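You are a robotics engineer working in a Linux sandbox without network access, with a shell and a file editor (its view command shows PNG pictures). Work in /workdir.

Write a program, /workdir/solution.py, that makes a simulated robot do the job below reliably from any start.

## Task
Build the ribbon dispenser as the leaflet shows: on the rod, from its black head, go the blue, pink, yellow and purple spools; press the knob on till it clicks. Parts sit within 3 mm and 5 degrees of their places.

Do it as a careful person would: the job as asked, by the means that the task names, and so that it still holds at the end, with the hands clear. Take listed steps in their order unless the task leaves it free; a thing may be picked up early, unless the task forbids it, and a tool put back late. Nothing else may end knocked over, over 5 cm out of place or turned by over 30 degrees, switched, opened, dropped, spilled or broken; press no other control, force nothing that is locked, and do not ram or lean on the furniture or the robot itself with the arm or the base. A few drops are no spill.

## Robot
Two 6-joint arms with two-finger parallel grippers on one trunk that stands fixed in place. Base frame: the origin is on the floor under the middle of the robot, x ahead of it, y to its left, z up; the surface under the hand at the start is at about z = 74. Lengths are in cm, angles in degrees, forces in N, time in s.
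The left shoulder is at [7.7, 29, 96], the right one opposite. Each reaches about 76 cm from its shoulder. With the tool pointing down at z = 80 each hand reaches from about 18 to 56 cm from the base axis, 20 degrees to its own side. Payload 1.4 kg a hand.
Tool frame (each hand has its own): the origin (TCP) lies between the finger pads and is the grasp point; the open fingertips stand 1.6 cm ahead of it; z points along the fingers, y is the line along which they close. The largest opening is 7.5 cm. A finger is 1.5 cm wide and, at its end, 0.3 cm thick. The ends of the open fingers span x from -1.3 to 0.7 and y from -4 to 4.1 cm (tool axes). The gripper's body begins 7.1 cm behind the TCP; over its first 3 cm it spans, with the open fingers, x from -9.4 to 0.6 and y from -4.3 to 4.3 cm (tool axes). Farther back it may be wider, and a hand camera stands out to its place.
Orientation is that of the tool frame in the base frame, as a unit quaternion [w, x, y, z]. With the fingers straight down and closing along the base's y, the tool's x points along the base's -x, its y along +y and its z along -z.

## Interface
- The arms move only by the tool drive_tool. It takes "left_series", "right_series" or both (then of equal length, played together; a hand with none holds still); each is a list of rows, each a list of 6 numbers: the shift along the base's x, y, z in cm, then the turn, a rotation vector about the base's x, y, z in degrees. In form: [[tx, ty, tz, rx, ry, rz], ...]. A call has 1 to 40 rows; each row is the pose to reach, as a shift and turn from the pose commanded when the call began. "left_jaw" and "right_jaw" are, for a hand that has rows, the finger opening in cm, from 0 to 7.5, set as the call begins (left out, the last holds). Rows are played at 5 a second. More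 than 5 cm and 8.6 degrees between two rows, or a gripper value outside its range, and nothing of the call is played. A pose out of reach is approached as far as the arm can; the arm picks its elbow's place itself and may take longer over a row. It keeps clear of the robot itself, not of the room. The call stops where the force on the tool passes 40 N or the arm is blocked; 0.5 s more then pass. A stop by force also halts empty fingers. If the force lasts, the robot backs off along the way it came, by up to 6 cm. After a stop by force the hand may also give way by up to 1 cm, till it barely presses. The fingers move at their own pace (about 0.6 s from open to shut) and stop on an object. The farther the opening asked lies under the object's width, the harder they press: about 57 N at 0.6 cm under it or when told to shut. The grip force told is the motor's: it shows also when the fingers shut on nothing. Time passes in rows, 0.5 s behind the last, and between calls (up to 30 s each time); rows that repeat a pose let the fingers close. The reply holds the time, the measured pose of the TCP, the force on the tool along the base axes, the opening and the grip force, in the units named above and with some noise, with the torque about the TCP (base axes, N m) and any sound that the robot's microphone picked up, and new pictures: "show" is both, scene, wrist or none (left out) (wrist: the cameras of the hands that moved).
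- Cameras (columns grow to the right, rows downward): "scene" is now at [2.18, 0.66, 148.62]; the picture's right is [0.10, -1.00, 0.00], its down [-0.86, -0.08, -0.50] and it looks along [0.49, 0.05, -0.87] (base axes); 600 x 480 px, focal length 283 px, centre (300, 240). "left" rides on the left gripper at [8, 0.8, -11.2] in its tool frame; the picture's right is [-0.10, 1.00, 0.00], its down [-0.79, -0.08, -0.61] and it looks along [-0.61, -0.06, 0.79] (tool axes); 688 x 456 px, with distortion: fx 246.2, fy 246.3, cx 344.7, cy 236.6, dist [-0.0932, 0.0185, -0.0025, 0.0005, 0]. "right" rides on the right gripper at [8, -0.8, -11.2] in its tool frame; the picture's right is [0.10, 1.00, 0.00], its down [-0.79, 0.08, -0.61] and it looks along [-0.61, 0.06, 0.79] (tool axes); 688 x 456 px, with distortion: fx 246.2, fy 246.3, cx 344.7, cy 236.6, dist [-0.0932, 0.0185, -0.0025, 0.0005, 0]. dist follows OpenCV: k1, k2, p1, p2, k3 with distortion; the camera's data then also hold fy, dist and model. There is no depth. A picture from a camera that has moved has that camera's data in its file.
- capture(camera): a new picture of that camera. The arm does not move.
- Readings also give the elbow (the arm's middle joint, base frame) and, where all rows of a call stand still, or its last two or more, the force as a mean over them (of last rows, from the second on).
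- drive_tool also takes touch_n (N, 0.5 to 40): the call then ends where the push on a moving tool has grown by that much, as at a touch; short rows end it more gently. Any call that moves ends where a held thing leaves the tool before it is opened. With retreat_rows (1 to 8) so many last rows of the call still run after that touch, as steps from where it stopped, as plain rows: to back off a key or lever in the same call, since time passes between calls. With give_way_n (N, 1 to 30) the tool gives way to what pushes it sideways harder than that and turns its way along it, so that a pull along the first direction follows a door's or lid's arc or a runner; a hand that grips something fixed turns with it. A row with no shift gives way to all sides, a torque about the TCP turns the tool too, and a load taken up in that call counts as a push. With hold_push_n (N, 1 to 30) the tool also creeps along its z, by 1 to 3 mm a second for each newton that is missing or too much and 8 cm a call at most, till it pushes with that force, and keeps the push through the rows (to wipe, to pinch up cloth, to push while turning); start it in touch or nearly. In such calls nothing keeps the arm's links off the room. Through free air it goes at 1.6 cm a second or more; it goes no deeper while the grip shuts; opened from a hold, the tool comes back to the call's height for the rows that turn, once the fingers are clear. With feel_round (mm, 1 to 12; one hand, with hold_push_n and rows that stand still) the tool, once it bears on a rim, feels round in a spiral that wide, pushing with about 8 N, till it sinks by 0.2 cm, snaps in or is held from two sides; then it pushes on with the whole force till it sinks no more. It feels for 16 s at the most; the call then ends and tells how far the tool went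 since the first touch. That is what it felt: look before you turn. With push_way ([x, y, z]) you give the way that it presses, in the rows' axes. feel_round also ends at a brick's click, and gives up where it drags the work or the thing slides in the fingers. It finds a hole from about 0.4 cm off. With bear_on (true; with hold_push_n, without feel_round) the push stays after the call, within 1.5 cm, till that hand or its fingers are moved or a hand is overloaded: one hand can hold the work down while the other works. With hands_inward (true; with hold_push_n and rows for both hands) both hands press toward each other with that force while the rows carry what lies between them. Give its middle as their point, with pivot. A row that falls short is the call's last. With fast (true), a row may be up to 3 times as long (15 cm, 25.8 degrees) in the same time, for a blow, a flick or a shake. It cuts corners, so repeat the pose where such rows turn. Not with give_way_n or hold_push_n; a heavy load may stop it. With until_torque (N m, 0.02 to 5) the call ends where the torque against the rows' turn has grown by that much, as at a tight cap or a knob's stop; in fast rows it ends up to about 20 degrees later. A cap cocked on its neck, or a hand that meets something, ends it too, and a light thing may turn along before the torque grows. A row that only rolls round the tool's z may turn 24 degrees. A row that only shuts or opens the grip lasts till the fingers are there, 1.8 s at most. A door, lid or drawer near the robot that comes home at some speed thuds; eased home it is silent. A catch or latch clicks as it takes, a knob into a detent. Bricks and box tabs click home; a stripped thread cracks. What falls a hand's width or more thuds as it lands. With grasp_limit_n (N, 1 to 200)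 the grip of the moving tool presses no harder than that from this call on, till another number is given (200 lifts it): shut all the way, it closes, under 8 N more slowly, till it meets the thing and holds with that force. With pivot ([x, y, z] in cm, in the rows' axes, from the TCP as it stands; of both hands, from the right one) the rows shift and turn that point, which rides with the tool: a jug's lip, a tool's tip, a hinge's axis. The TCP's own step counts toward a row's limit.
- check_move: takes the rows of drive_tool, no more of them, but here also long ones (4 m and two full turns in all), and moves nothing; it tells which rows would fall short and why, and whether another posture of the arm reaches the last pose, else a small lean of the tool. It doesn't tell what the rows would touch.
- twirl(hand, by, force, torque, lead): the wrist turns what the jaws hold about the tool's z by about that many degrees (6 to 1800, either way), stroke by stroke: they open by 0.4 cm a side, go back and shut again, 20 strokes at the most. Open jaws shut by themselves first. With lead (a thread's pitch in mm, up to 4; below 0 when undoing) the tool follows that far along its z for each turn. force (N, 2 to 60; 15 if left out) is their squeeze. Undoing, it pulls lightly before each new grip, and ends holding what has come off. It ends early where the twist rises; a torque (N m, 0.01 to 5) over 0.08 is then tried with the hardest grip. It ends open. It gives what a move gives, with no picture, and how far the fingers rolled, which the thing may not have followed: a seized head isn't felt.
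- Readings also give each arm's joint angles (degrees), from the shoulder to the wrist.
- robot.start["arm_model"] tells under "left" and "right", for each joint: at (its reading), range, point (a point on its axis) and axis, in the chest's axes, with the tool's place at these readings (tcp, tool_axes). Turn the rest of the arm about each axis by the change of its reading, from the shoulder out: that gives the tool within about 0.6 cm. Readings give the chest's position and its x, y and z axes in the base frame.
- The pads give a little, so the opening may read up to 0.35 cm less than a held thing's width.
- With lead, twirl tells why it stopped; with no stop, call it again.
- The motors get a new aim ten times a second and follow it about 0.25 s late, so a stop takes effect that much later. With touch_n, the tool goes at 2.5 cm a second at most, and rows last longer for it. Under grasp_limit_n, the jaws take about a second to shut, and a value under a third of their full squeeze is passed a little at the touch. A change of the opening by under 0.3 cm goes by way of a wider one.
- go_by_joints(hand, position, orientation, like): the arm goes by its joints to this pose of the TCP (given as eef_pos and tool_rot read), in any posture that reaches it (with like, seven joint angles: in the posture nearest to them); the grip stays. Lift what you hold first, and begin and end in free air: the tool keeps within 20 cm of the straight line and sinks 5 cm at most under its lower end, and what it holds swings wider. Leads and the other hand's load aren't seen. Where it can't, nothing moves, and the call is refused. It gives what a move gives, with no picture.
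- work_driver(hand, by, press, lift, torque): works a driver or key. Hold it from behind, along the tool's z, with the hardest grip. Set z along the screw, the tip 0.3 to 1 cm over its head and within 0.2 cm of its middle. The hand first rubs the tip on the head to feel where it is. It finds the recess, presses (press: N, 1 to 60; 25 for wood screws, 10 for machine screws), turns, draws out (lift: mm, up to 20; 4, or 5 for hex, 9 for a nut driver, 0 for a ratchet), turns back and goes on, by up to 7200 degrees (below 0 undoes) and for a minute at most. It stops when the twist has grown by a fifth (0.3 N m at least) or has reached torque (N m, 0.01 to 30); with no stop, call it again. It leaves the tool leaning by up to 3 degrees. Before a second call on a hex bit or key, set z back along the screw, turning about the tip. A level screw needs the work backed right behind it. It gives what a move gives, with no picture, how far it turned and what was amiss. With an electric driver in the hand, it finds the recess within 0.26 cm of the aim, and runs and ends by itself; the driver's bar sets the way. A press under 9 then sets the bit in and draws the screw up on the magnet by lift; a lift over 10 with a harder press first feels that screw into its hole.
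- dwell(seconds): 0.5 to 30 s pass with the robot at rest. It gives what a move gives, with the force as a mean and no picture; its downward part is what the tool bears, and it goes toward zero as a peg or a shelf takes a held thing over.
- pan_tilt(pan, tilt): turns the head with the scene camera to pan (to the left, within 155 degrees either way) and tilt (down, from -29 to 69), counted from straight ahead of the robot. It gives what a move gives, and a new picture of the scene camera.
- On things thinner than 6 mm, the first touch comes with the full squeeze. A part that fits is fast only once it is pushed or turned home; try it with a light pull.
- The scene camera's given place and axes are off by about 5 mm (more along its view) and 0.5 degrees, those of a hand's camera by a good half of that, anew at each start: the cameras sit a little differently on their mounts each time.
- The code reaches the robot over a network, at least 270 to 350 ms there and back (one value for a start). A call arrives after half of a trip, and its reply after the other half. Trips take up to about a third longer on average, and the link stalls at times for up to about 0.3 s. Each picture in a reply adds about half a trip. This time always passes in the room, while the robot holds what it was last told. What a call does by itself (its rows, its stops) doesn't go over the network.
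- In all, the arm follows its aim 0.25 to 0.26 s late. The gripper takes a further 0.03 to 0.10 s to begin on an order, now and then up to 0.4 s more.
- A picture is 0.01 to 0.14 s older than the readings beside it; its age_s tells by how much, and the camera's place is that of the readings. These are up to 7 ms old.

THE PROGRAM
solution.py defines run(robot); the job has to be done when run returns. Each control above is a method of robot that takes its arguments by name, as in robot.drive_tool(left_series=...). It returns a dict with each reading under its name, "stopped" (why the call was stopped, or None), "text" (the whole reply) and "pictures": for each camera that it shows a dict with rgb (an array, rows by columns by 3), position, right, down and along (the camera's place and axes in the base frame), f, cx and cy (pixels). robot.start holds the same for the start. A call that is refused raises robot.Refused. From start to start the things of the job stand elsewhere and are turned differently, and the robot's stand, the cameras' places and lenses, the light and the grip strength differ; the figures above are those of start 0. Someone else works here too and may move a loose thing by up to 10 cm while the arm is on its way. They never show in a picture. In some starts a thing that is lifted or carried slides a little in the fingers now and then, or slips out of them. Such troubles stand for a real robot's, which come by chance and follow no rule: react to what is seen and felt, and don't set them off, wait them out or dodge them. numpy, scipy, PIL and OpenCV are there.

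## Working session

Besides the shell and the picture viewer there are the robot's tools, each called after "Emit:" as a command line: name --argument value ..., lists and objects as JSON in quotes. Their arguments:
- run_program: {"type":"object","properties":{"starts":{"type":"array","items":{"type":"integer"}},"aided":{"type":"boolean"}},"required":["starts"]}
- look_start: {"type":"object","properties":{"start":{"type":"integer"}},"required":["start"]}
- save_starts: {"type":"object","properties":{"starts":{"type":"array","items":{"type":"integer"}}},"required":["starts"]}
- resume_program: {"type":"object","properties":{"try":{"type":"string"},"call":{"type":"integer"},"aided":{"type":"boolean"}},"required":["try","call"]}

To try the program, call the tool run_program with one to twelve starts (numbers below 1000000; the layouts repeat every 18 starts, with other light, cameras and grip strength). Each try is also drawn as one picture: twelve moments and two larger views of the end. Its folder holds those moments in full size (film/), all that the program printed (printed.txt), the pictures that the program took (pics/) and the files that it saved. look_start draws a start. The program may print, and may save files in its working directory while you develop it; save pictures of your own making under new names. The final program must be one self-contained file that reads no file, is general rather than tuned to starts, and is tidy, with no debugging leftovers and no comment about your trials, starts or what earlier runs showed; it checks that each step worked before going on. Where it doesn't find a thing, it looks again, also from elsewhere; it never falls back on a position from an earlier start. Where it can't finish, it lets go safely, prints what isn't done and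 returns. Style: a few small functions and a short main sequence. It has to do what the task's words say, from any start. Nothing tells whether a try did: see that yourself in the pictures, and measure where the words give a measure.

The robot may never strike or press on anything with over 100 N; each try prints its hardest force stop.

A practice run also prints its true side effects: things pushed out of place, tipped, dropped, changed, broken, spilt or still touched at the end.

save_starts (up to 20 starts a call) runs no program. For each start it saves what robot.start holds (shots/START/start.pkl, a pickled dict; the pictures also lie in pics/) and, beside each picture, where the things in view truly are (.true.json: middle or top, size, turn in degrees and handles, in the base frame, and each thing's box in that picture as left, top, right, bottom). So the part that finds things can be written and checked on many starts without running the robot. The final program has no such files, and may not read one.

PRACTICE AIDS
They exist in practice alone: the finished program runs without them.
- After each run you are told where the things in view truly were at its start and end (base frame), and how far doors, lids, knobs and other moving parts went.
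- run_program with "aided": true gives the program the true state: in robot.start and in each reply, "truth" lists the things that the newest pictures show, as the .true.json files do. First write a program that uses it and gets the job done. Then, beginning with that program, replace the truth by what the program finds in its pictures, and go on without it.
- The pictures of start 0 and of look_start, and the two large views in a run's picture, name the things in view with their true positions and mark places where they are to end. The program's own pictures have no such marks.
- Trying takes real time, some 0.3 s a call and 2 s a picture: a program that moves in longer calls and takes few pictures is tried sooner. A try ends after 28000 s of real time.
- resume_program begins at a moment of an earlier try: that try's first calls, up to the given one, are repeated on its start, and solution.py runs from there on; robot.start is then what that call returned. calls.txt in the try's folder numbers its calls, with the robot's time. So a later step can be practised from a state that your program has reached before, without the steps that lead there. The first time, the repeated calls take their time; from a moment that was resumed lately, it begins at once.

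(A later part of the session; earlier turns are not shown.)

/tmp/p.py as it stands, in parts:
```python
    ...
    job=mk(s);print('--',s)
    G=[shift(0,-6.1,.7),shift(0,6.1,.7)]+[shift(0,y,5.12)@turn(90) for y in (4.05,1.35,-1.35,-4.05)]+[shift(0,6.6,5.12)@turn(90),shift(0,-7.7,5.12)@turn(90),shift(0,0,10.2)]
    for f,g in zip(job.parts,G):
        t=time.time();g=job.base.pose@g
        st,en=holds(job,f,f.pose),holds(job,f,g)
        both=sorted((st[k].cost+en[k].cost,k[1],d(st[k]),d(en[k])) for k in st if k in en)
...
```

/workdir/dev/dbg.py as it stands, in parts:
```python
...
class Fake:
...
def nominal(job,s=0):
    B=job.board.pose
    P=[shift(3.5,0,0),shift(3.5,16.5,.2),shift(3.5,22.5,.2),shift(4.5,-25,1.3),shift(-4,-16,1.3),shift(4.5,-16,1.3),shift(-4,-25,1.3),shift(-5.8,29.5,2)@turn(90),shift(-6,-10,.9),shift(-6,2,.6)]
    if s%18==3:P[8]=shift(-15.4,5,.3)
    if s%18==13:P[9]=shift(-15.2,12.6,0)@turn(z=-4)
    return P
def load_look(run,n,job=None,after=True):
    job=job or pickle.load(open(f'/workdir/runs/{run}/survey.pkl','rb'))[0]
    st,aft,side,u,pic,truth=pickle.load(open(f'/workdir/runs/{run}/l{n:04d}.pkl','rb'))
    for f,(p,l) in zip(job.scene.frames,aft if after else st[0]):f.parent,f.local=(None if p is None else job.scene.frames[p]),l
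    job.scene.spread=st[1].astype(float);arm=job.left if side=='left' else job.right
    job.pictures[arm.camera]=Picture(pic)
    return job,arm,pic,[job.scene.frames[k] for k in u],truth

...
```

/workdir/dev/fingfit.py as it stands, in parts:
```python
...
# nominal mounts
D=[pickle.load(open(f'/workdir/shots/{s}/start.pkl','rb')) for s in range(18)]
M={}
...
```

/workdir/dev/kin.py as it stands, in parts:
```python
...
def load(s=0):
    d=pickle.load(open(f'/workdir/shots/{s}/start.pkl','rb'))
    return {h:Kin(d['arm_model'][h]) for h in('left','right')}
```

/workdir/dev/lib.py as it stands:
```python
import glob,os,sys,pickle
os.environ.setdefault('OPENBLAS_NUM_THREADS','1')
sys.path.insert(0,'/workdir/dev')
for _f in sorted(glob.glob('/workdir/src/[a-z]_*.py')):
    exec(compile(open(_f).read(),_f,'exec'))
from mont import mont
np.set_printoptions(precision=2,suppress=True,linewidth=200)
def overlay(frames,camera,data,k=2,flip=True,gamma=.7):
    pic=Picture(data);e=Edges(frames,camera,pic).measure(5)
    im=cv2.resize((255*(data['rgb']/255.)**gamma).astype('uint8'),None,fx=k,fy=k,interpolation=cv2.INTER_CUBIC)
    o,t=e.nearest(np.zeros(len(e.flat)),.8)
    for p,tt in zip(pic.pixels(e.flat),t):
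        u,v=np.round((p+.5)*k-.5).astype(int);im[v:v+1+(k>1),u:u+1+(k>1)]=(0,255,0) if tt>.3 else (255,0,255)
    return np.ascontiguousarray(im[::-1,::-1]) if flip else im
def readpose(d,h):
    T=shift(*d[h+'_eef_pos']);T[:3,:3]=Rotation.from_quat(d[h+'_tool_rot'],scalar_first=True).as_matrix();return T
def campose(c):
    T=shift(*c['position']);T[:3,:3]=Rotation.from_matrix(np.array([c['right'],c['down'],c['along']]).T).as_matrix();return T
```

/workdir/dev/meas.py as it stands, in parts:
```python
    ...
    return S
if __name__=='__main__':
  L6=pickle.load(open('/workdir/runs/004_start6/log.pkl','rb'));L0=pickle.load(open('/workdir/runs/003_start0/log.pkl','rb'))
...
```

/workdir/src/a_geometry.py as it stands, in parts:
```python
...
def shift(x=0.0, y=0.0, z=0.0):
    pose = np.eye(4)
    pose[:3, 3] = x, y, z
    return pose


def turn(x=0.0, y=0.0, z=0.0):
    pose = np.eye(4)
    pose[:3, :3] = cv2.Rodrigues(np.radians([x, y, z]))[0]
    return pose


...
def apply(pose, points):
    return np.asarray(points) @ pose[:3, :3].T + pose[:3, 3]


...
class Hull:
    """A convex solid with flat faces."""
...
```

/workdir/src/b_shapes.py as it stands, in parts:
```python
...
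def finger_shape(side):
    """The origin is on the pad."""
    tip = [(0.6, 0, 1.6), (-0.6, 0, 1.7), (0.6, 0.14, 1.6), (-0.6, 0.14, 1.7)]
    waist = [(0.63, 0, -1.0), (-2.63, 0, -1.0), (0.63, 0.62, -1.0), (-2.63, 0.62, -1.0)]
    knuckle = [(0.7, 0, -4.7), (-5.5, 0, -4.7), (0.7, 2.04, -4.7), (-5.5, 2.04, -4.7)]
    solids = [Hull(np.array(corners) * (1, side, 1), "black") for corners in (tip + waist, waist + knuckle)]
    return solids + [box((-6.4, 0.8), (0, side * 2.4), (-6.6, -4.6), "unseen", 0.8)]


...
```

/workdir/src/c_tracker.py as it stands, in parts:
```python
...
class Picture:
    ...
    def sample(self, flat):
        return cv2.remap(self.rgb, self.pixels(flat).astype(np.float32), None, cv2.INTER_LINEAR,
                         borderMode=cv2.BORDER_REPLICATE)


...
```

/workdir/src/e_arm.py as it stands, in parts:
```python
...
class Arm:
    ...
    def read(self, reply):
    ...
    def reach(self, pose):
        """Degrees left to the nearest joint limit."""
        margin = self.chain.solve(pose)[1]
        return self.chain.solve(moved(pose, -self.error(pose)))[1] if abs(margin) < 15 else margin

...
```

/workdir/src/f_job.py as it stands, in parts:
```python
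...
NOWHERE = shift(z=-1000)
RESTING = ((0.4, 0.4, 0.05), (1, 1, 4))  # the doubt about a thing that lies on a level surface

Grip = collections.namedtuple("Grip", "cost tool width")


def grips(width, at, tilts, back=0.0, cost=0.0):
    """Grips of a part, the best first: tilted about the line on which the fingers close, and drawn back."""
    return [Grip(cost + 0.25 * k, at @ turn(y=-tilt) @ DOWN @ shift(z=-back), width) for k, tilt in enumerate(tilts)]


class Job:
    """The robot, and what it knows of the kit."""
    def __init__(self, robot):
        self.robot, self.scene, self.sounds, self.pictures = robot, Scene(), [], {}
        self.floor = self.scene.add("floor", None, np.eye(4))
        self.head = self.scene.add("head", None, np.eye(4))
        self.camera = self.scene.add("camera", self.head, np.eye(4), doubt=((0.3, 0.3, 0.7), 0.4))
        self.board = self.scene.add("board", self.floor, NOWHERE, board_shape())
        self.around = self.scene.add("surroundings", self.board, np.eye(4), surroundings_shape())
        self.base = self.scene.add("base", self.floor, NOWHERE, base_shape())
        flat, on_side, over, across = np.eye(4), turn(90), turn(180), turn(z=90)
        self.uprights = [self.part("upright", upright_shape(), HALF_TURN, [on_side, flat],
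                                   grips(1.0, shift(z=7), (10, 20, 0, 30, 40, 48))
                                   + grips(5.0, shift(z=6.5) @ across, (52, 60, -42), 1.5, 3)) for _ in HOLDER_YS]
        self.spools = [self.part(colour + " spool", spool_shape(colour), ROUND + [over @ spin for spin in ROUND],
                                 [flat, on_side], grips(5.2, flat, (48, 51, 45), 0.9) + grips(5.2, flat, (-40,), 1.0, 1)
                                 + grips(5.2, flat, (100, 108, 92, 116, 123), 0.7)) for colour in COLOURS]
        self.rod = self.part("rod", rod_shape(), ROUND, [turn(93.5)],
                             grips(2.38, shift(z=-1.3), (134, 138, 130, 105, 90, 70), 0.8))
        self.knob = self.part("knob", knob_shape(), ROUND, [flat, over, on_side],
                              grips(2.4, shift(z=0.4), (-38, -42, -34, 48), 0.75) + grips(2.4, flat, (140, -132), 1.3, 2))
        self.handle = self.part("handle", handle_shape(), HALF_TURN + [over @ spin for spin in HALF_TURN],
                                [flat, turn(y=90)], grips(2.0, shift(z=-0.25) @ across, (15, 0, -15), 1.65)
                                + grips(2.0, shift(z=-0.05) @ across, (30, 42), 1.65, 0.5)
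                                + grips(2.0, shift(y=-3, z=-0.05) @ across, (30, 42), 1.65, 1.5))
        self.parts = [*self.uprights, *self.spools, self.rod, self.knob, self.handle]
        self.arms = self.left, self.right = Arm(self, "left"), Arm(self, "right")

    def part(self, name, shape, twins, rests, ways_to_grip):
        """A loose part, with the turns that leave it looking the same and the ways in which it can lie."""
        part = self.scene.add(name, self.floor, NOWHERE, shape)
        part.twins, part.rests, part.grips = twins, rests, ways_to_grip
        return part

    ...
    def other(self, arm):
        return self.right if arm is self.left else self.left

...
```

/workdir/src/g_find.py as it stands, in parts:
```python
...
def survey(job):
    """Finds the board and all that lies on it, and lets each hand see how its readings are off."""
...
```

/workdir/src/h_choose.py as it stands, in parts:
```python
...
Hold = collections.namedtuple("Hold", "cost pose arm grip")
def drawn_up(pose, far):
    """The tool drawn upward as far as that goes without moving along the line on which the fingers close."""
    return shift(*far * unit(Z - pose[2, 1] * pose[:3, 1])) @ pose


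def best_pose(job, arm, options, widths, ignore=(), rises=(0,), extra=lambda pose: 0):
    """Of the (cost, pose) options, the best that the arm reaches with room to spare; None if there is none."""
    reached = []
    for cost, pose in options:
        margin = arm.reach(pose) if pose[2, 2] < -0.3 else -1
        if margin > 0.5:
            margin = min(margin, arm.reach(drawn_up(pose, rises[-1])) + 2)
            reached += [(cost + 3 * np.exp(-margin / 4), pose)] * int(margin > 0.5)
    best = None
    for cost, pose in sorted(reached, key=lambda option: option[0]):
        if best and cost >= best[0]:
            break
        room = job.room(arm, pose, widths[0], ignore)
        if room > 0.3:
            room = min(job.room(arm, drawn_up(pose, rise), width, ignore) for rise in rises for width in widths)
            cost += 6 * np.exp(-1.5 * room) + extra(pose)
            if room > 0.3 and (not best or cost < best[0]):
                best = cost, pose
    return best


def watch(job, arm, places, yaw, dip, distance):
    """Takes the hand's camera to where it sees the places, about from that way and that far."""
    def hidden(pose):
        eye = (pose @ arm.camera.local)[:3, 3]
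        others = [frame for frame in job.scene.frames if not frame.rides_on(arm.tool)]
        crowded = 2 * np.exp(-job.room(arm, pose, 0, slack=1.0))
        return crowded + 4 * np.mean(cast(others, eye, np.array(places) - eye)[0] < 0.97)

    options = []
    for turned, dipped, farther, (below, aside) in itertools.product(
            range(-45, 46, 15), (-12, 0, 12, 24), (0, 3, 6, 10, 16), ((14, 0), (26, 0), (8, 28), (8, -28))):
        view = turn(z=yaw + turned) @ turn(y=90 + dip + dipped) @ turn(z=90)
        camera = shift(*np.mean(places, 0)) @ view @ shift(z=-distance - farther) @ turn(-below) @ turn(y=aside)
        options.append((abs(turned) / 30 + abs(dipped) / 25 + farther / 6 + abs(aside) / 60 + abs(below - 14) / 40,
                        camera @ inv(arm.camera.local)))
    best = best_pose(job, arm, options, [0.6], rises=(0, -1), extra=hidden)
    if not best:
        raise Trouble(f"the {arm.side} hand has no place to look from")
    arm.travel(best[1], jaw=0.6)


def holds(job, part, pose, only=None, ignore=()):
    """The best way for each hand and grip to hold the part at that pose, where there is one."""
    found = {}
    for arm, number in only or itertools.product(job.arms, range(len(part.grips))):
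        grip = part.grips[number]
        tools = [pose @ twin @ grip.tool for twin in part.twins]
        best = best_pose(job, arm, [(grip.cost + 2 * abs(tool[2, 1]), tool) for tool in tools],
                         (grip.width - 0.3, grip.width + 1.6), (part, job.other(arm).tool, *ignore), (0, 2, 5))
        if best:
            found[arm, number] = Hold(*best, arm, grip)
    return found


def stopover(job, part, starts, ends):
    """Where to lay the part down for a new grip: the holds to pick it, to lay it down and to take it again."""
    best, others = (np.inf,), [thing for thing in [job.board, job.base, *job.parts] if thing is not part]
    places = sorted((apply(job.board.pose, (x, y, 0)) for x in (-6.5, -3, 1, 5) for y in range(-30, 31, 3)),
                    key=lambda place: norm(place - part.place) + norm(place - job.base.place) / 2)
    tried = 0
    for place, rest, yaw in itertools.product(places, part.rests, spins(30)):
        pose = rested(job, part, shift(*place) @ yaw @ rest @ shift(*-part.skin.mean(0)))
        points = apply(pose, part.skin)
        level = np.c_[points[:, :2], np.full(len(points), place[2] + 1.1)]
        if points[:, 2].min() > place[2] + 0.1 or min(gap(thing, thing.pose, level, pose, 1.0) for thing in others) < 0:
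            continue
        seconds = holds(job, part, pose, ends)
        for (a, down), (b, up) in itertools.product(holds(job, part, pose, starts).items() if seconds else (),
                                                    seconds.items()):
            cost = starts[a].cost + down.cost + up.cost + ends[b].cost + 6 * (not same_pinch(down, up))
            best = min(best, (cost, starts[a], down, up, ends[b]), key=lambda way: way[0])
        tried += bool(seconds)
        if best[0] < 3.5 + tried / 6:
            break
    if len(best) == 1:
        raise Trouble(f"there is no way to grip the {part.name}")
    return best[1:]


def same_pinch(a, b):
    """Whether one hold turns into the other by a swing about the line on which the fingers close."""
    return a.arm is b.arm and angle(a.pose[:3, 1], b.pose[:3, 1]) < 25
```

View /workdir/v.png

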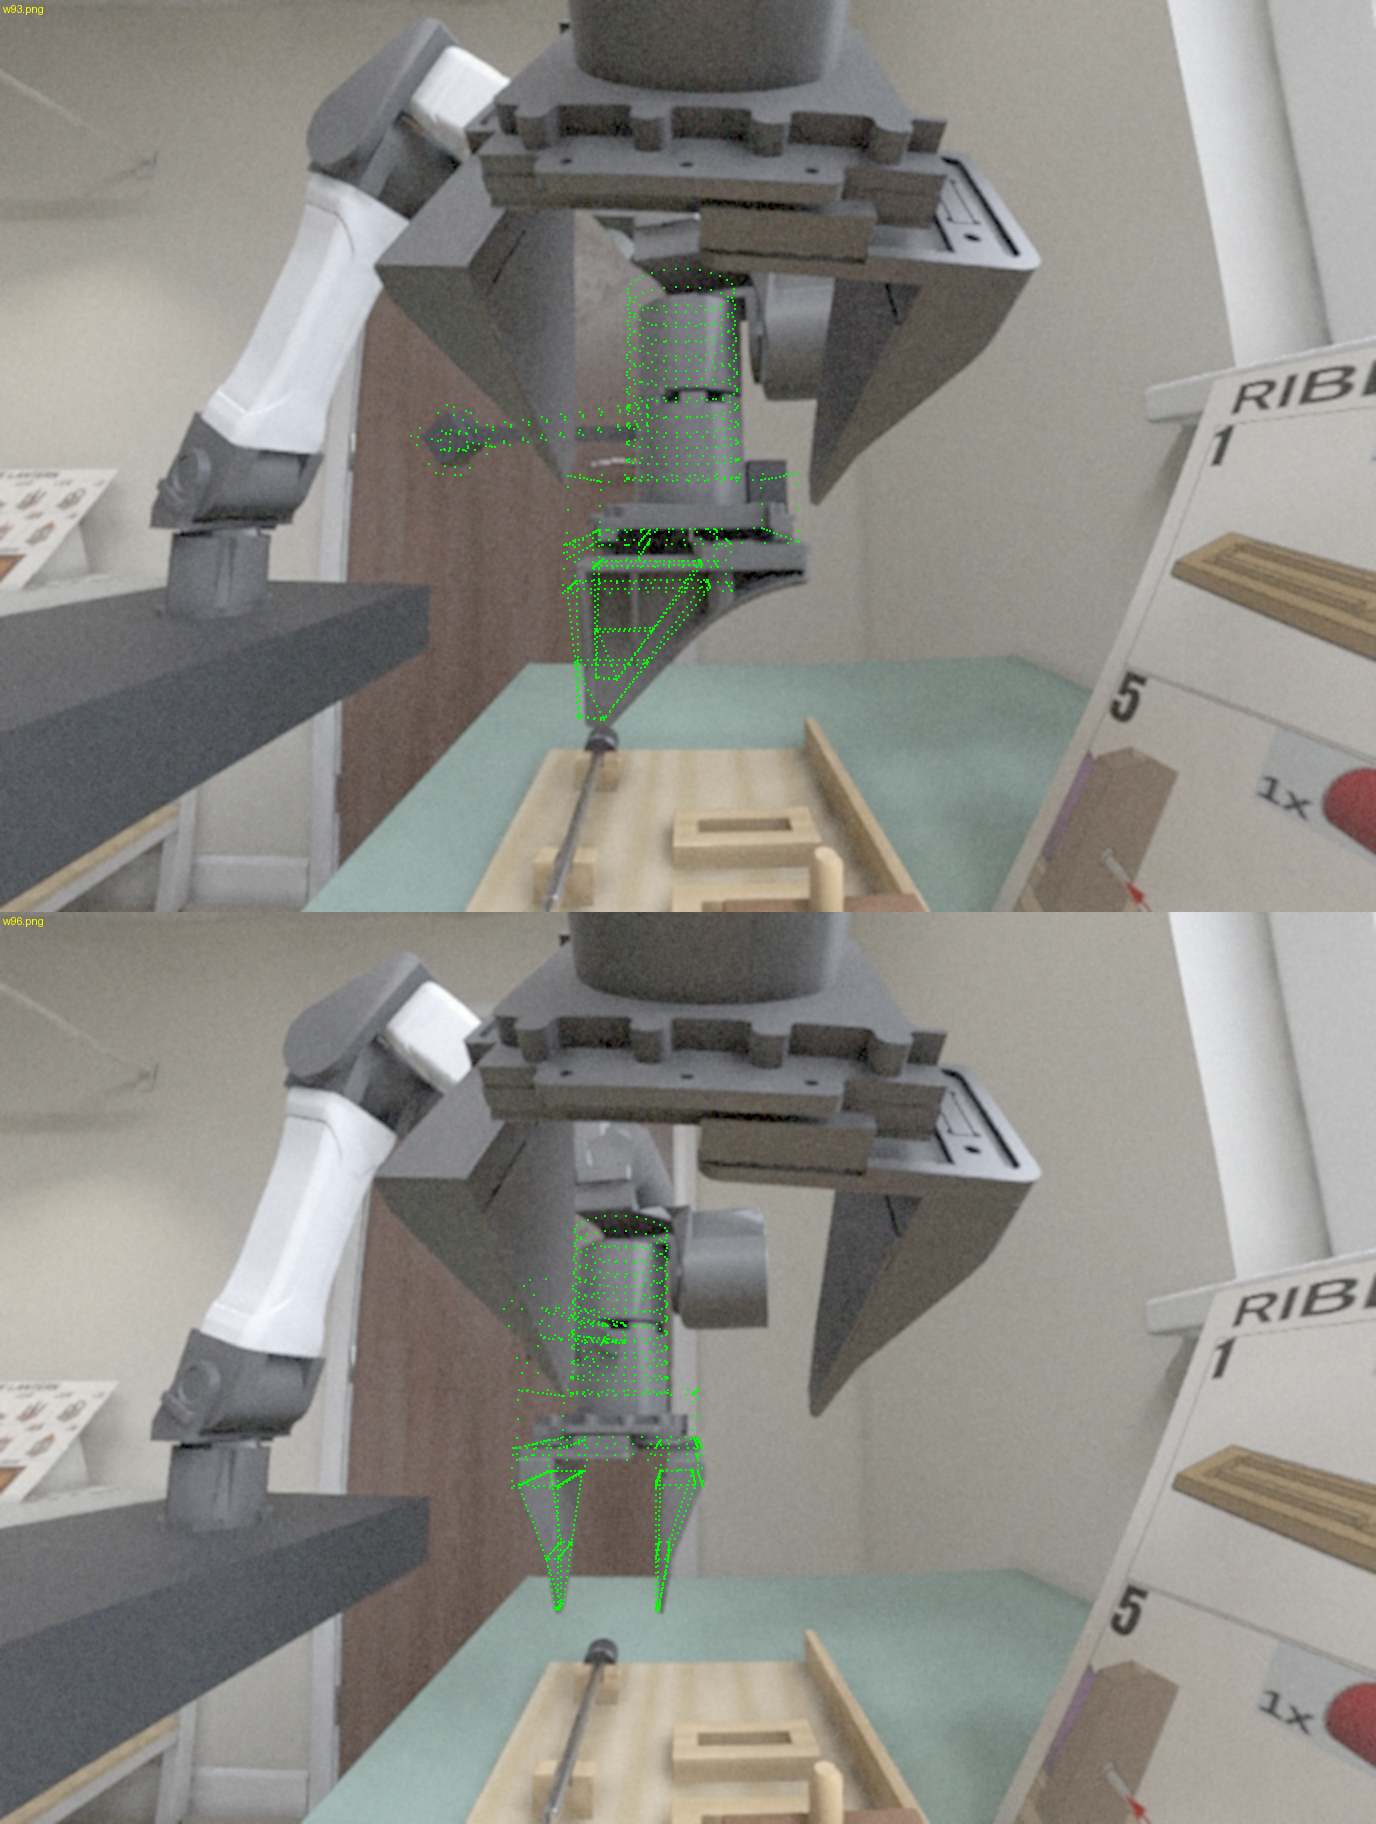

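```bash
cd /workdir && cat > /tmp/r.py <<'E'
import sys; sys.path.insert(0,'/workdir/dev')
from dbg import *
job=pickle.load(open('/workdir/runs/008_start0/survey.pkl','rb'))[0]
job,arm,pic,u,truth=load_look('011_start0',93,job)
P=Picture(pic);T=inv(arm.camera.pose)@job.left.tool.pose
print(apply(inv(T),(0,0,0)))
ims=[]
for y in (-2.5,-4.7):
    xs=np.arange(3,-13,-.025);zs=np.arange(-12,3,.025)
    g=np.stack([*np.meshgrid(xs,zs)],-1);pts=np.stack([g[...,0],np.full(g.shape[:2],y),g[...,1]],-1)
    s=apply(T,pts);im=P.sample(s[...,:2]/s[...,2:]);im=np.ascontiguousarray((255*(im/255)**.45).astype('uint8')[...,::-1])
    for x in range(-12,3):
        for z in range(-11,3):cv2.circle(im,(int((3-x)*40),int((z+12)*40)),2 if x%5 or z%5 else 4,(0,255,0),-1)
    ims.append(im)
cv2.imwrite('/workdir/v.png',np.hstack(ims))
E
python3 /tmp/r.py
```

```text
[ -4.06 -26.35  -8.7 ]
```

View /workdir/v.png

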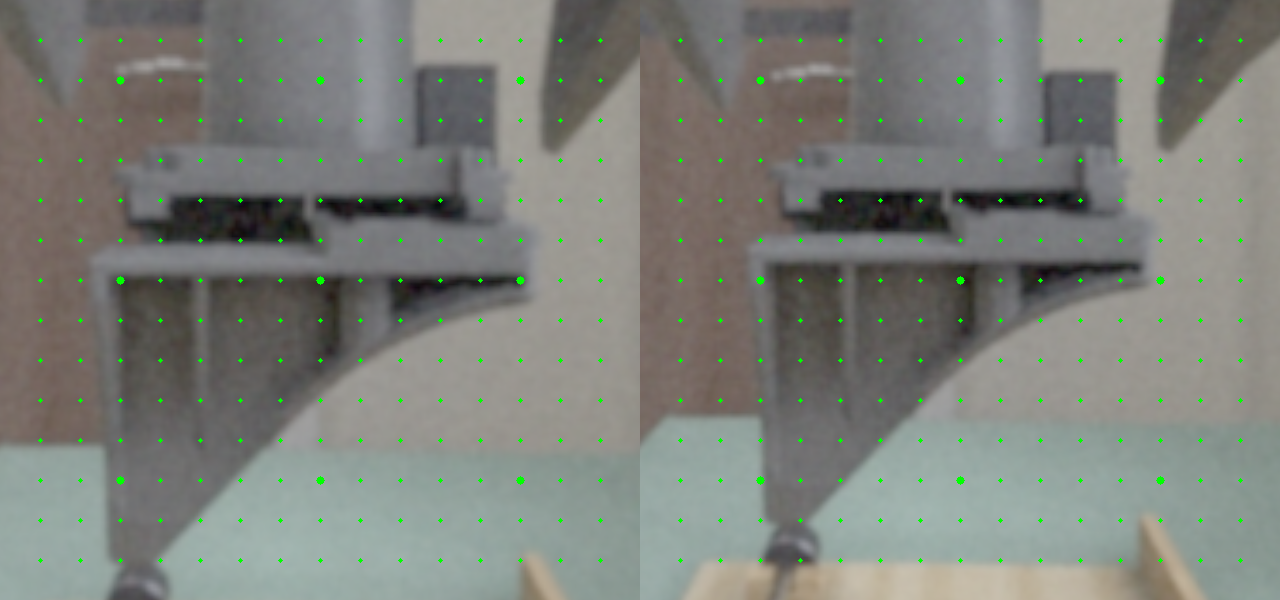

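```bash
cd /workdir && python3 - <<'E'
p='src/b_shapes.py';s=open(p).read()
s=s.replace("""    solids = [Hull(np.array(corners) * (1, side, 1), "black") for corners in (tip + waist, waist + knuckle)]
    return solids + [box((-6.4, 0.8), (0, side * 2.4), (-6.6, -4.6), "unseen", 0.8)]
""","""    brace = [(-5.7, 0, -3.2), (-5.7, 1.2, -3.2), (-5.7, 0, -6.6), (-5.7, 2.4, -6.6), (-5.7, 2.4, -4.7)]
    heel = [(-9.9, y, z) for y in (0, 0.8) for z in (-4.7, -6.6)]
    pieces = [(tip + waist, "black", 0.3), (waist + knuckle, "black", 0.3), (tip[1::2] + brace, "air", 0.6),
              (brace + heel, "air", 0.8)]
    return ([Hull(np.array(corners) * (1, side, 1), *look) for corners, *look in pieces]
            + [box((-6.4, 0.8), (0, side * 2.4), (-6.6, -4.6), "unseen", 0.8)])
""")
open(p,'w').write(s)
p='src/f_job.py';s=open(p).read()
s=s.replace("grips(5.2, flat, (48, 51, 45), 0.9) + grips(5.2, flat, (-40,), 1.0, 1)","grips(5.2, flat, (53, 50, 56), 1.0)")
s=s.replace("(100, 108, 92, 116, 123)","(104, 112, 96, 119, 125)")
s=s.replace("grips(2.4, shift(z=0.4), (-38, -42, -34, 48), 0.75) + grips(2.4, flat, (140, -132), 1.3, 2)","grips(2.4, shift(z=0.4), (-30, -25, -33, 48), 0.75) + grips(2.4, flat, (140, -132), 1.3, 2)")
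open(p,'w').write(s)
E
sed -i 's/for y in (4.05,1.35,-1.35,-4.05)/for y in (1.45,1.45,-1.25,-4.05)/; s/holds(job,f,g)$/holds(job,f,g,ignore=[s for s in job.spools if s.parent is job.base])/' /tmp/p.py; (timeout 550 python3 /tmp/p.py 0 1 5 > /tmp/o1 &  timeout 550 python3 /tmp/p.py 7 10 8 > /tmp/o2; wait); cat /tmp/o1 /tmp/o2
```

```text
-- 0
uprigh 1 l .3 z[ .3  .  -.9] l 1.2 z[ .3  .  -.9] 1s
uprigh 0 l .0 z[ .2  .  -1. ] l .1 z[ .2  .  -1. ] 1s
blue s l 2.9 z[ .3 -.7 -.6] l 4.1 z[ .1 -.6 -.8] l 1.7 z[-.3  .2 -.9] l 1.3 z[ .1 -.2 -1. ] [ 1. 13.  3.] 64s
pink s l .4 z[ .5 -.6 -.6] l 2.2 z[ .6  .1 -.8] l 1.6 z[-.1 -.3 -.9] l 1.3 z[ .1 -.2 -1. ] [ -4. -15.   3.] 23s
yellow r .9 z[ .8  .1 -.6] r 2.5 z[ .6 -.2 -.8] r .0 z[ .2 -.1 -1. ] r .8 z[ .   .2 -1. ] [  0. -15.   3.] 51s
purple r .4 z[ .5 -.6 -.6] r 1.1 z[ .  -.6 -.8] r .5 z[ .   .1 -1. ] r 1.8 z[ .   .1 -1. ] [ -3. -23.   3.] 5s
rod 1 l 2.1 z[-.2 -.7 -.6] l 1.7 z[-.  -.7 -.7] 1s
knob 3 r 1.6 z[ .   .7 -.7] r 1.2 z[-.   .7 -.7] 4s
handle 0 l 1.1 z[-.  -.3 -1. ] l .5 z[-.  -.3 -1. ] 1s
-- 1
uprigh 5 r 1.5 z[ .7  .  -.7] r 1.3 z[ .7  .  -.7] 0s
uprigh 4 l 1.0 z[ .6  .  -.8] l 1.4 z[ .6  .  -.8] 0s
blue s N O   S T O P 68s
pink s r .4 z[ .6 -.5 -.6] r .7 z[ .  -.6 -.8] r .3 z[ .   .4 -.9] r 1.5 z[ .2  .4 -.9] [ -7. -14.   3.] 20s
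yellow r .9 z[ .8  .1 -.6] r 4.1 z[ .4 -.5 -.8] r .4 z[ .2 -.3 -.9] r 1.4 z[ .1  .4 -.9] [  5. -21.   3.] 38s
purple r .4 z[ .5 -.6 -.6] r .2 z[-.   .6 -.8] r .5 z[-.  -.1 -1. ] r 2.1 z[ .3  .1 -1. ] [ -3. -22.   3.] 6s
rod 1 l .3 z[-.  -.7 -.7] l 2.2 z[-.  -.7 -.7] 1s
knob 3 r 1.6 z[ .4  .6 -.7] r 1.3 z[-.   .7 -.7] 3s
handle 4 r 2.3 z[ .   .7 -.7] r 1.4 z[ .   .7 -.7] 0s
-- 5
uprigh 4 l 1.0 z[ .6  .  -.8] l 1.1 z[ .6  .  -.8] 0s
uprigh 1 l .3 z[ .3  .  -.9] l .6 z[ .3  .  -.9] 0s
blue s N O   S T O P 60s
pink s l .4 z[ .6 -.6 -.6] l 1.4 z[ .6  .1 -.8] l 1.3 z[ .  -.3 -1. ] l 2.3 z[ .3 -.1 -1. ] [ -7. -15.   3.] 29s
yellow r .9 z[ .8  .1 -.6] r .7 z[ .5 -.3 -.8] r 1.3 z[ .4 -.2 -.9] r 2.2 z[ .2  .5 -.8] [ -4. -12.   3.] 58s
purple r .4 z[ .7 -.4 -.6] r 1.5 z[-.2  .6 -.8] r .5 z[ .1 -.1 -1. ] r 3.9 z[ .4  .1 -.9] [ -3. -22.   3.] 9s
rod l .8 z[-.  -.3 -1. ] l .8 z[ .2 -.  -1. ] l .3 z[ .7 -.  -.7] l 1.8 z[-.  -.7 -.7] [-14.  30.   2.] 1s
knob 3 r 1.6 z[ .7  .  -.7] r 1.5 z[-.   .7 -.7] 3s
handle 4 l 2.3 z[-.  -.7 -.7] l 1.8 z[-.  -.7 -.7] 0s
-- 7
uprigh 1 l .3 z[ .3  .  -.9] l .4 z[ .3  .  -.9] 0s
uprigh 0 l .0 z[ .2  .  -1. ] l .1 z[ .2  .  -1. ] 0s
blue s l 1.3 z[ .8 -.2 -.6] l 4.1 z[ .1 -.6 -.8] l .1 z[ .   .2 -1. ] l 1.3 z[ .1 -.2 -1. ] [ 1. 13.  3.] 65s
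pink s l .4 z[ .7 -.4 -.6] l .5 z[ .6  .2 -.8] l .8 z[-.1 -.2 -1. ] l 1.3 z[ .1 -.2 -1. ] [ -4. -15.   3.] 12s
yellow r 1.0 z[ .8  .1 -.6] r 1.8 z[ .6 -.2 -.8] l .5 z[ .3 -.2 -.9] l 1.1 z[-.  -.4 -.9] [  0. -15.   3.] 52s
purple r .4 z[ .7 -.3 -.6] r .2 z[-.3  .5 -.8] r .5 z[ .1 -.1 -1. ] r 3.8 z[ .4  .1 -.9] [ -3. -22.   3.] 11s
rod l 1.1 z[-.  -.3 -1. ] l .8 z[ .2 -.  -1. ] l .5 z[ .7 -.  -.7] l 1.7 z[-.  -.7 -.7] [-14.  30.   2.] 2s
knob 0 r 1.8 z[-.2  .4 -.9] r 1.3 z[-.   .9 -.5] 4s
handle 0 l 1.1 z[-.  -.3 -1. ] l .4 z[-.  -.3 -1. ] 1s
-- 10
uprigh 0 l .0 z[ .2  .  -1. ] l .0 z[ .2  .  -1. ] 1s
uprigh 0 l .0 z[ .2  .  -1. ] l .0 z[ .2  .  -1. ] 0s
blue s l .7 z[ .8 -.2 -.6] l 4.1 z[ .1 -.6 -.8] l .1 z[ .   .2 -1. ] l 1.3 z[ .1 -.2 -1. ] [ 1. 13.  3.] 89s
pink s l .4 z[ .7 -.3 -.6] l .4 z[ .6  .2 -.8] l .1 z[-.2 -.1 -1. ] l 1.3 z[ .1 -.2 -1. ] [ -4. -15.   3.] 15s
yellow l .7 z[ .8 -.1 -.6] l 3.5 z[ .4  .5 -.8] l 2.0 z[-.2 -.1 -1. ] l 1.5 z[ .3 -.2 -.9] [  5. -12.   3.] 35s
purple r .4 z[ .7 -.4 -.6] r .9 z[ .4 -.5 -.8] r .5 z[-.1  .1 -1. ] r 2.1 z[ .3  .1 -1. ] [ -3. -24.   3.] 5s
rod l 1.2 z[-. -. -1.] l 1.6 z[-.1  .  -1. ] l .8 z[ .6 -.4 -.7] l 1.7 z[-.  -.7 -.7] [-6. 34.  2.] 6s
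knob 0 r 1.8 z[-.4  .4 -.9] r 1.3 z[-.   .9 -.5] 5s
handle 0 l 1.1 z[-.  -.3 -1. ] l .0 z[-.  -.3 -1. ] 1s
-- 8
uprigh 4 l 1.0 z[ .6  .  -.8] l 1.2 z[ .6  .  -.8] 1s
uprigh 0 l .0 z[ .2  .  -1. ] l .4 z[ .2  .  -1. ] 1s
blue s N O   S T O P 83s
pink s r .4 z[ .6 -.6 -.6] r .7 z[ .  -.6 -.8] r .3 z[ .   .4 -.9] r 1.5 z[ .2  .4 -.9] [ -7. -14.   3.] 33s
yellow r .9 z[ .8  .1 -.6] r .7 z[ .5 -.3 -.8] r .6 z[ .2 -.1 -1. ] r .7 z[ .   .2 -1. ] [ -4. -12.   3.] 59s
purple r .4 z[ .5 -.6 -.6] r 1.1 z[ .  -.6 -.8] r .5 z[ .   .1 -1. ] r 1.7 z[ .   .1 -1. ] [ -3. -23.   3.] 3s
rod 1 l .5 z[-.  -.7 -.7] l 1.7 z[-.  -.7 -.7] 1s
knob 3 r 1.6 z[ .   .7 -.7] r 1.1 z[-.   .7 -.7] 4s
handle 0 r 1.1 z[ .   .3 -1. ] r .1 z[ .   .3 -1. ] 1s
```

```bash
cd /workdir && python3 - <<'E'
p='src/f_job.py';s=open(p).read()
s=s.replace('''Grip = collections.namedtuple("Grip", "cost tool width")


def grips(width, at, tilts, back=0.0, cost=0.0):
    """Grips of a part, the best first: tilted about the line on which the fingers close, and drawn back."""
    return [Grip(cost + 0.25 * k, at @ turn(y=-tilt) @ DOWN @ shift(z=-back), width) for k, tilt in enumerate(tilts)]
''','''TIPPED = shift(2.6, 0, -1.3) @ turn(y=-16) @ shift(-2.6, 0, 1.3)  # a spool let go like this settles on its rim

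Grip = collections.namedtuple("Grip", "cost tool width let_go")


def grips(width, at, tilts, back=0.0, cost=0.0, let_go=np.eye(4)):
    """Grips of a part, the best first: tilted about the line on which the fingers close, and drawn back."""
    return [Grip(cost + 0.25 * k, at @ turn(y=-tilt) @ DOWN @ shift(z=-back), width, let_go)
            for k, tilt in enumerate(tilts)]
''').replace("level surface\n\nTIPPED","level surface\nTIPPED")
s=s.replace("grips(5.2, flat, (53, 50, 56), 1.0)","grips(5.2, flat, (44, 48, 40, 52), 0.9, 0, TIPPED)")
open(p,'w').write(s)

p='src/h_choose.py';s=open(p).read()
a=s.index("def best_pose");b=s.index("def watch")
s=s[:a]+'''def best_pose(job, arm, options, widths, way, ignore=(), extra=lambda pose: 0):
    """Of the (cost, pose) options, the best for which the arm has reach and room all the way; None if there is none."""
    reached = []
    for cost, pose in options:
        margin = arm.reach(pose) if pose[2, 2] < -0.3 else -1
        if margin > 0.5:
            margin = min(margin, arm.reach(way(pose)[-1]) + 2)
            reached += [(cost + 3 * np.exp(-margin / 4), pose)] * int(margin > 0.5)
    best = None
    for cost, pose in sorted(reached, key=lambda option: option[0]):
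        if best and cost >= best[0]:
            break
        room = job.room(arm, pose, widths[0], ignore)
        if room > 0.3 and not (best and cost + 6 * np.exp(-1.5 * room) >= best[0]):
            room = min(job.room(arm, stop, width, ignore) for stop in [pose, *way(pose)] for width in widths)
            cost += 6 * np.exp(-1.5 * room) + extra(pose)
            if room > 0.3 and (not best or cost < best[0]):
                best = cost, pose
    return best


'''+s[b:]
s=s.replace("best_pose(job, arm, options, [0.6], rises=(0, -1), extra=hidden)","best_pose(job, arm, options, [0.6], lambda pose: [shift(z=-1) @ pose], extra=hidden)")
a=s.index("def holds");b=s.index("def stopover")
s=s[:a]+'''def holds(job, part, pose, only=None, ignore=(), aside=np.zeros(3), letting_go=False):
    """The best way for each hand and grip to hold the part at that pose, coming down that far aside of it."""
    def way(tool):
        return [drawn_up(tool, 2), *(shift(*aside * share) @ tool for share in (0.2, 0.5, 1) if aside.any()),
                shift(*aside) @ drawn_up(tool, 5)]

    found = {}
    for arm, number in only or itertools.product(job.arms, range(len(part.grips))):
        grip = part.grips[number]
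        tools = [pose @ twin @ (grip.let_go if letting_go else np.eye(4)) @ grip.tool for twin in part.twins]
        options = [(grip.cost + 2 * abs(tool[2, 1]), tool) for tool in tools if abs(tool[2, 1]) < (0.2 if only else 0.8)]
        best = best_pose(job, arm, options, (grip.width - 0.3, grip.width + 1.6), way, (part, job.other(arm).tool, *ignore))
        if best:
            found[arm, number] = Hold(*best, arm, grip)
    return found


'''+s[b:]
s=s.replace('''        seconds = holds(job, part, pose, ends)
        for (a, down), (b, up) in itertools.product(holds(job, part, pose, starts).items() if seconds else (),
                                                    seconds.items()):''','''        firsts = holds(job, part, pose, starts, letting_go=True)
        seconds = firsts and holds(job, part, pose, ends)
        for (a, down), (b, up) in itertools.product(firsts.items(), seconds.items()):''')
open(p,'w').write(s)
E
cat > /tmp/p.py <<'E'
import sys; sys.path.insert(0,'/workdir/dev')
from dbg import *
LAY={0:(45,0),1:(55,-10),2:(50,-10),3:(50,0),4:(45,5),5:(55,5),6:(40,5),7:(50,10),8:(45,-5),9:(50,5),10:(40,10),13:(40,10),17:(45,10)}
def mk(s):
    job=Job(Fake(pickle.load(open(f'/workdir/shots/{s}/start.pkl','rb'))))
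    job.scene.put(job.board,job.floor,shift(LAY[s][0]-3.5,LAY[s][1],74.6),(0,0))
    for f,p in zip([job.base]+job.parts,nominal(job,s)):job.scene.put(f,job.board,job.board.pose@p,(.1,1))
    for a in job.arms:a.reading.local=shift(26,43*a.sign,96)@DOWN
    return job
def d(h):return f'{h.arm.side[0]} {h.cost:.1f} z{h.pose[:3,2].round(1)}'.replace('0.','.').replace('  ',' ')
G=[shift(0,-6.1,.7),shift(0,6.1,.7)]+[shift(0,y,5.12)@turn(90) for y in (1.45,1.45,-1.25,-4.05)]+[shift(0,6.6,5.2)@turn(90),shift(0,-7.7,5.2)@turn(90),shift(0,0,10.3)]
A=[0,0,0,-3.2,-.5,.2,15,-3,0]
if __name__=='__main__':
  for s in map(int,sys.argv[1:]):
    job=mk(s);print('--',s)
    for f,g,a in zip(job.parts,G,A):
        t=time.time();g=job.base.pose@g
        st,en=holds(job,f,f.pose),holds(job,f,g,ignore=[s for s in job.spools if s.parent is job.base],aside=a*Y)
        both=sorted((st[k].cost+en[k].cost,k[1],d(st[k]),d(en[k])) for k in st if k in en)
        if both:r=both[0][1:]
        elif not st or not en:r=('NONE',len(st),len(en))
        else:
            try:w=stopover(job,f,st,en);r=[d(h) for h in w]+[str(apply(inv(job.board.pose),w[1].pose[:3,3]).round(0)),same_pinch(w[1],w[2])]
            except Trouble:r=['NO STOP']
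        print(f.name[:6],*r,'%.0fs'%(time.time()-t))
        job.scene.put(f,job.base,g,(0,0))
        if 'pink' in f.name:job.scene.put(job.spools[0],job.base,shift(y=2.6)@g,(0,0))
E
python3 - <<'E'
import sys; sys.path.insert(0,'/workdir/dev')
from dbg import *
g=grips(5.2,np.eye(4),(44,),.9)[0]
for P in (turn(y=90),):
    T=shift(z=2.6)@P@TIPPED
    print(apply(T,[(2.6,0,-1.3),(2.6,0,1.3),(0,0,0)]),(T@g.tool)[:3])
E
(timeout 550 python3 /tmp/p.py 0 1 5 > /tmp/o1 &  timeout 550 python3 /tmp/p.py 7 10 8 > /tmp/o2; wait); cat /tmp/o1 /tmp/o2 | grep -v -E "uprigh|handle"
```

```text
[[-1.3   0.    0.  ]
 [ 1.2   0.    0.72]
 [-0.77  0.    2.86]] [[-0.87  0.   -0.5  -0.32]
 [ 0.    1.    0.    0.  ]
 [ 0.5   0.   -0.87  3.64]]
-- 0
blue s r 1.3 z[ .8 -.1 -.6] r 1.0 z[ . -.4 -.9] r .3 z[ .  .4 -.9] r 1.5 z[ .2 .4 -.9] [  5. -21.   4.] True 12s
pink s r .9 z[ .1 .7 -.7] r .7 z[-.4 .2 -.9] r .3 z[ .3 -.2 -.9] r 1.6 z[ .1 .4 -.9] [ -3. -15.   4.] True 15s
yellow r .7 z[ .6 -.3 -.7] r .8 z[ .1 .5 -.9] r .9 z[-. -.2 -1. ] r 1.4 z[ .  .2 -1. ] [  5. -15.   4.] True 15s
purple r .7 z[ .4 -.6 -.7] r .0 z[ . -.5 -.9] r .5 z[ .  .1 -1. ] r 2.0 z[ .3 .1 -1. ] [ -3. -24.   4.] True 10s
rod 1 l 2.1 z[-.2 -.7 -.6] l 1.5 z[-. -.7 -.7] 1s
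knob 0 r 1.8 z[-.2 .4 -.9] r .5 z[-.  .9 -.5] 3s
-- 1
blue s r .9 z[ .7 -.1 -.7] r 1.1 z[ .1 .4 -.9] r .6 z[ .1 -.4 -.9] r 1.5 z[ .2 .4 -.9] [  5. -24.   4.] True 9s
pink s r .9 z[ .6 -.5 -.7] r .7 z[-.  .4 -.9] r .3 z[-. -.4 -.9] r 1.7 z[ .1 .4 -.9] [ -3. -15.   4.] True 10s
yellow r .7 z[ .7 .1 -.7] r .9 z[ .1 .5 -.9] r .5 z[ .1 -.2 -1. ] r 1.9 z[ .3 .2 -.9] [  5. -15.   4.] True 8s
purple r .9 z[ .6 .5 -.7] r .9 z[-.1 .4 -.9] r .5 z[ .1 -.1 -1. ] r 2.1 z[ .3 .1 -1. ] [ -3. -24.   4.] True 7s
rod 1 l .3 z[-. -.7 -.7] l 1.8 z[ .1 -.7 -.7] 0s
knob 0 r 1.8 z[-.1 .5 -.9] r .8 z[-.  .9 -.5] 2s
-- 5
blue s r .9 z[ .7 .2 -.7] r 1.4 z[ .1 -.4 -.9] r 1.1 z[ .1 .5 -.9] r 2.9 z[ .2 .5 -.8] [  5. -30.   4.] True 27s
pink s r .7 z[ .3 .6 -.7] r .9 z[ .1 -.5 -.9] r .3 z[ .  .4 -.9] r 3.7 z[ .4 .4 -.9] [ -7. -15.   4.] True 28s
yellow r .9 z[ .7 .3 -.7] r 1.4 z[-.1 .4 -.9] r .6 z[ .3 -.3 -.9] r 2.9 z[ .2 .4 -.9] [  1. -15.   4.] True 35s
purple r .7 z[ .6 -.3 -.7] r .3 z[-.3 .4 -.9] r .5 z[ .1 -.1 -1. ] r 3.9 z[ .4 .1 -.9] [ -3. -21.   4.] True 19s
rod l .8 z[-. -.3 -1. ] l .8 z[ .2 -. -1. ] l .3 z[ .7 -. -.7] l 1.8 z[ .1 -.7 -.7] [-14.  30.   2.] True 1s
knob 0 r 1.8 z[-.1 .5 -.9] r .5 z[-.  .9 -.5] 2s
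-- 7
blue s r .7 z[ .6 .4 -.7] r 1.0 z[ .1 -.5 -.9] r .8 z[ .  .5 -.9] r 2.5 z[ .2 .5 -.8] [  5. -30.   4.] True 32s
pink s r .7 z[ .7 -.1 -.7] r .2 z[ .3 -.4 -.9] r .3 z[-.2 .3 -.9] r 3.6 z[ .4 .4 -.9] [ -3. -15.   4.] True 18s
yellow r .9 z[ .7 .3 -.7] r .7 z[-.1 .4 -.9] r .5 z[ .2 -.3 -.9] r 2.5 z[ .2 .4 -.9] [  1. -15.   4.] True 37s
purple r .7 z[ .6 -.3 -.7] r .0 z[-.3 .4 -.9] r .5 z[ .1 -.1 -1. ] r 3.8 z[ .4 .1 -.9] [ -3. -21.   4.] True 20s
rod l 1.1 z[-. -.3 -1. ] l .8 z[ .2 -. -1. ] l .5 z[ .7 -. -.7] l 2.3 z[-. -.7 -.7] [-14.  30.   2.] True 2s
knob 0 r 1.8 z[-.2 .4 -.9] r .5 z[-.  .9 -.5] 3s
-- 10
blue s r 1.3 z[ .8 -.1 -.6] r 1.0 z[ . -.4 -.9] r .3 z[ .  .4 -.9] r 1.5 z[ .2 .4 -.9] [  5. -24.   4.] True 15s
pink s r .7 z[ .7 -.2 -.7] r .1 z[ .3 -.4 -.9] r .3 z[-.2 .3 -.9] r 1.7 z[ .1 .4 -.9] [ -3. -15.   4.] True 17s
yellow r .9 z[ .7 -.1 -.7] r .6 z[-.2 .4 -.9] r .0 z[ .1 -.2 -1. ] r 1.9 z[ .1 .2 -1. ] [  1. -15.   4.] True 46s
purple r .7 z[ .6 -.4 -.7] r .0 z[ . -.5 -.9] r .5 z[ .  .1 -1. ] r 2.1 z[ .3 .1 -1. ] [ -3. -24.   4.] True 12s
rod l 1.2 z[-. -. -1.] l 1.0 z[-.1 -. -1. ] l .3 z[ .7 -. -.7] l 3.4 z[-.1 -.7 -.7] [-14. -15.   2.] True 4s
knob 0 r 1.8 z[-.4 .4 -.9] r .5 z[-.  .9 -.5] 3s
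-- 8
blue s r 1.3 z[ .8 -.1 -.6] r 1.0 z[ . -.4 -.9] r .3 z[ .  .4 -.9] r 1.5 z[ .2 .4 -.9] [  5. -21.   4.] True 11s
pink s r .9 z[ .5 -.5 -.7] r .7 z[-.4 .2 -.9] r .3 z[ .3 -.2 -.9] r 1.6 z[ .1 .4 -.9] [ -3. -15.   4.] True 15s
yellow r .7 z[ .6 -.3 -.7] r .8 z[ .1 .5 -.9] r .3 z[-. -.2 -1. ] r 1.4 z[ .  .2 -1. ] [  5. -15.   4.] True 13s
purple r .7 z[ .3 -.6 -.7] r .0 z[ . -.5 -.9] r .5 z[ .  .1 -1. ] r 2.0 z[ .3 .1 -1. ] [ -3. -24.   4.] True 8s
rod 1 l .5 z[-. -.7 -.7] l 1.5 z[-. -.7 -.7] 0s
knob 0 r 1.8 z[-.2 .5 -.9] r .5 z[-.  .9 -.5] 3s
```

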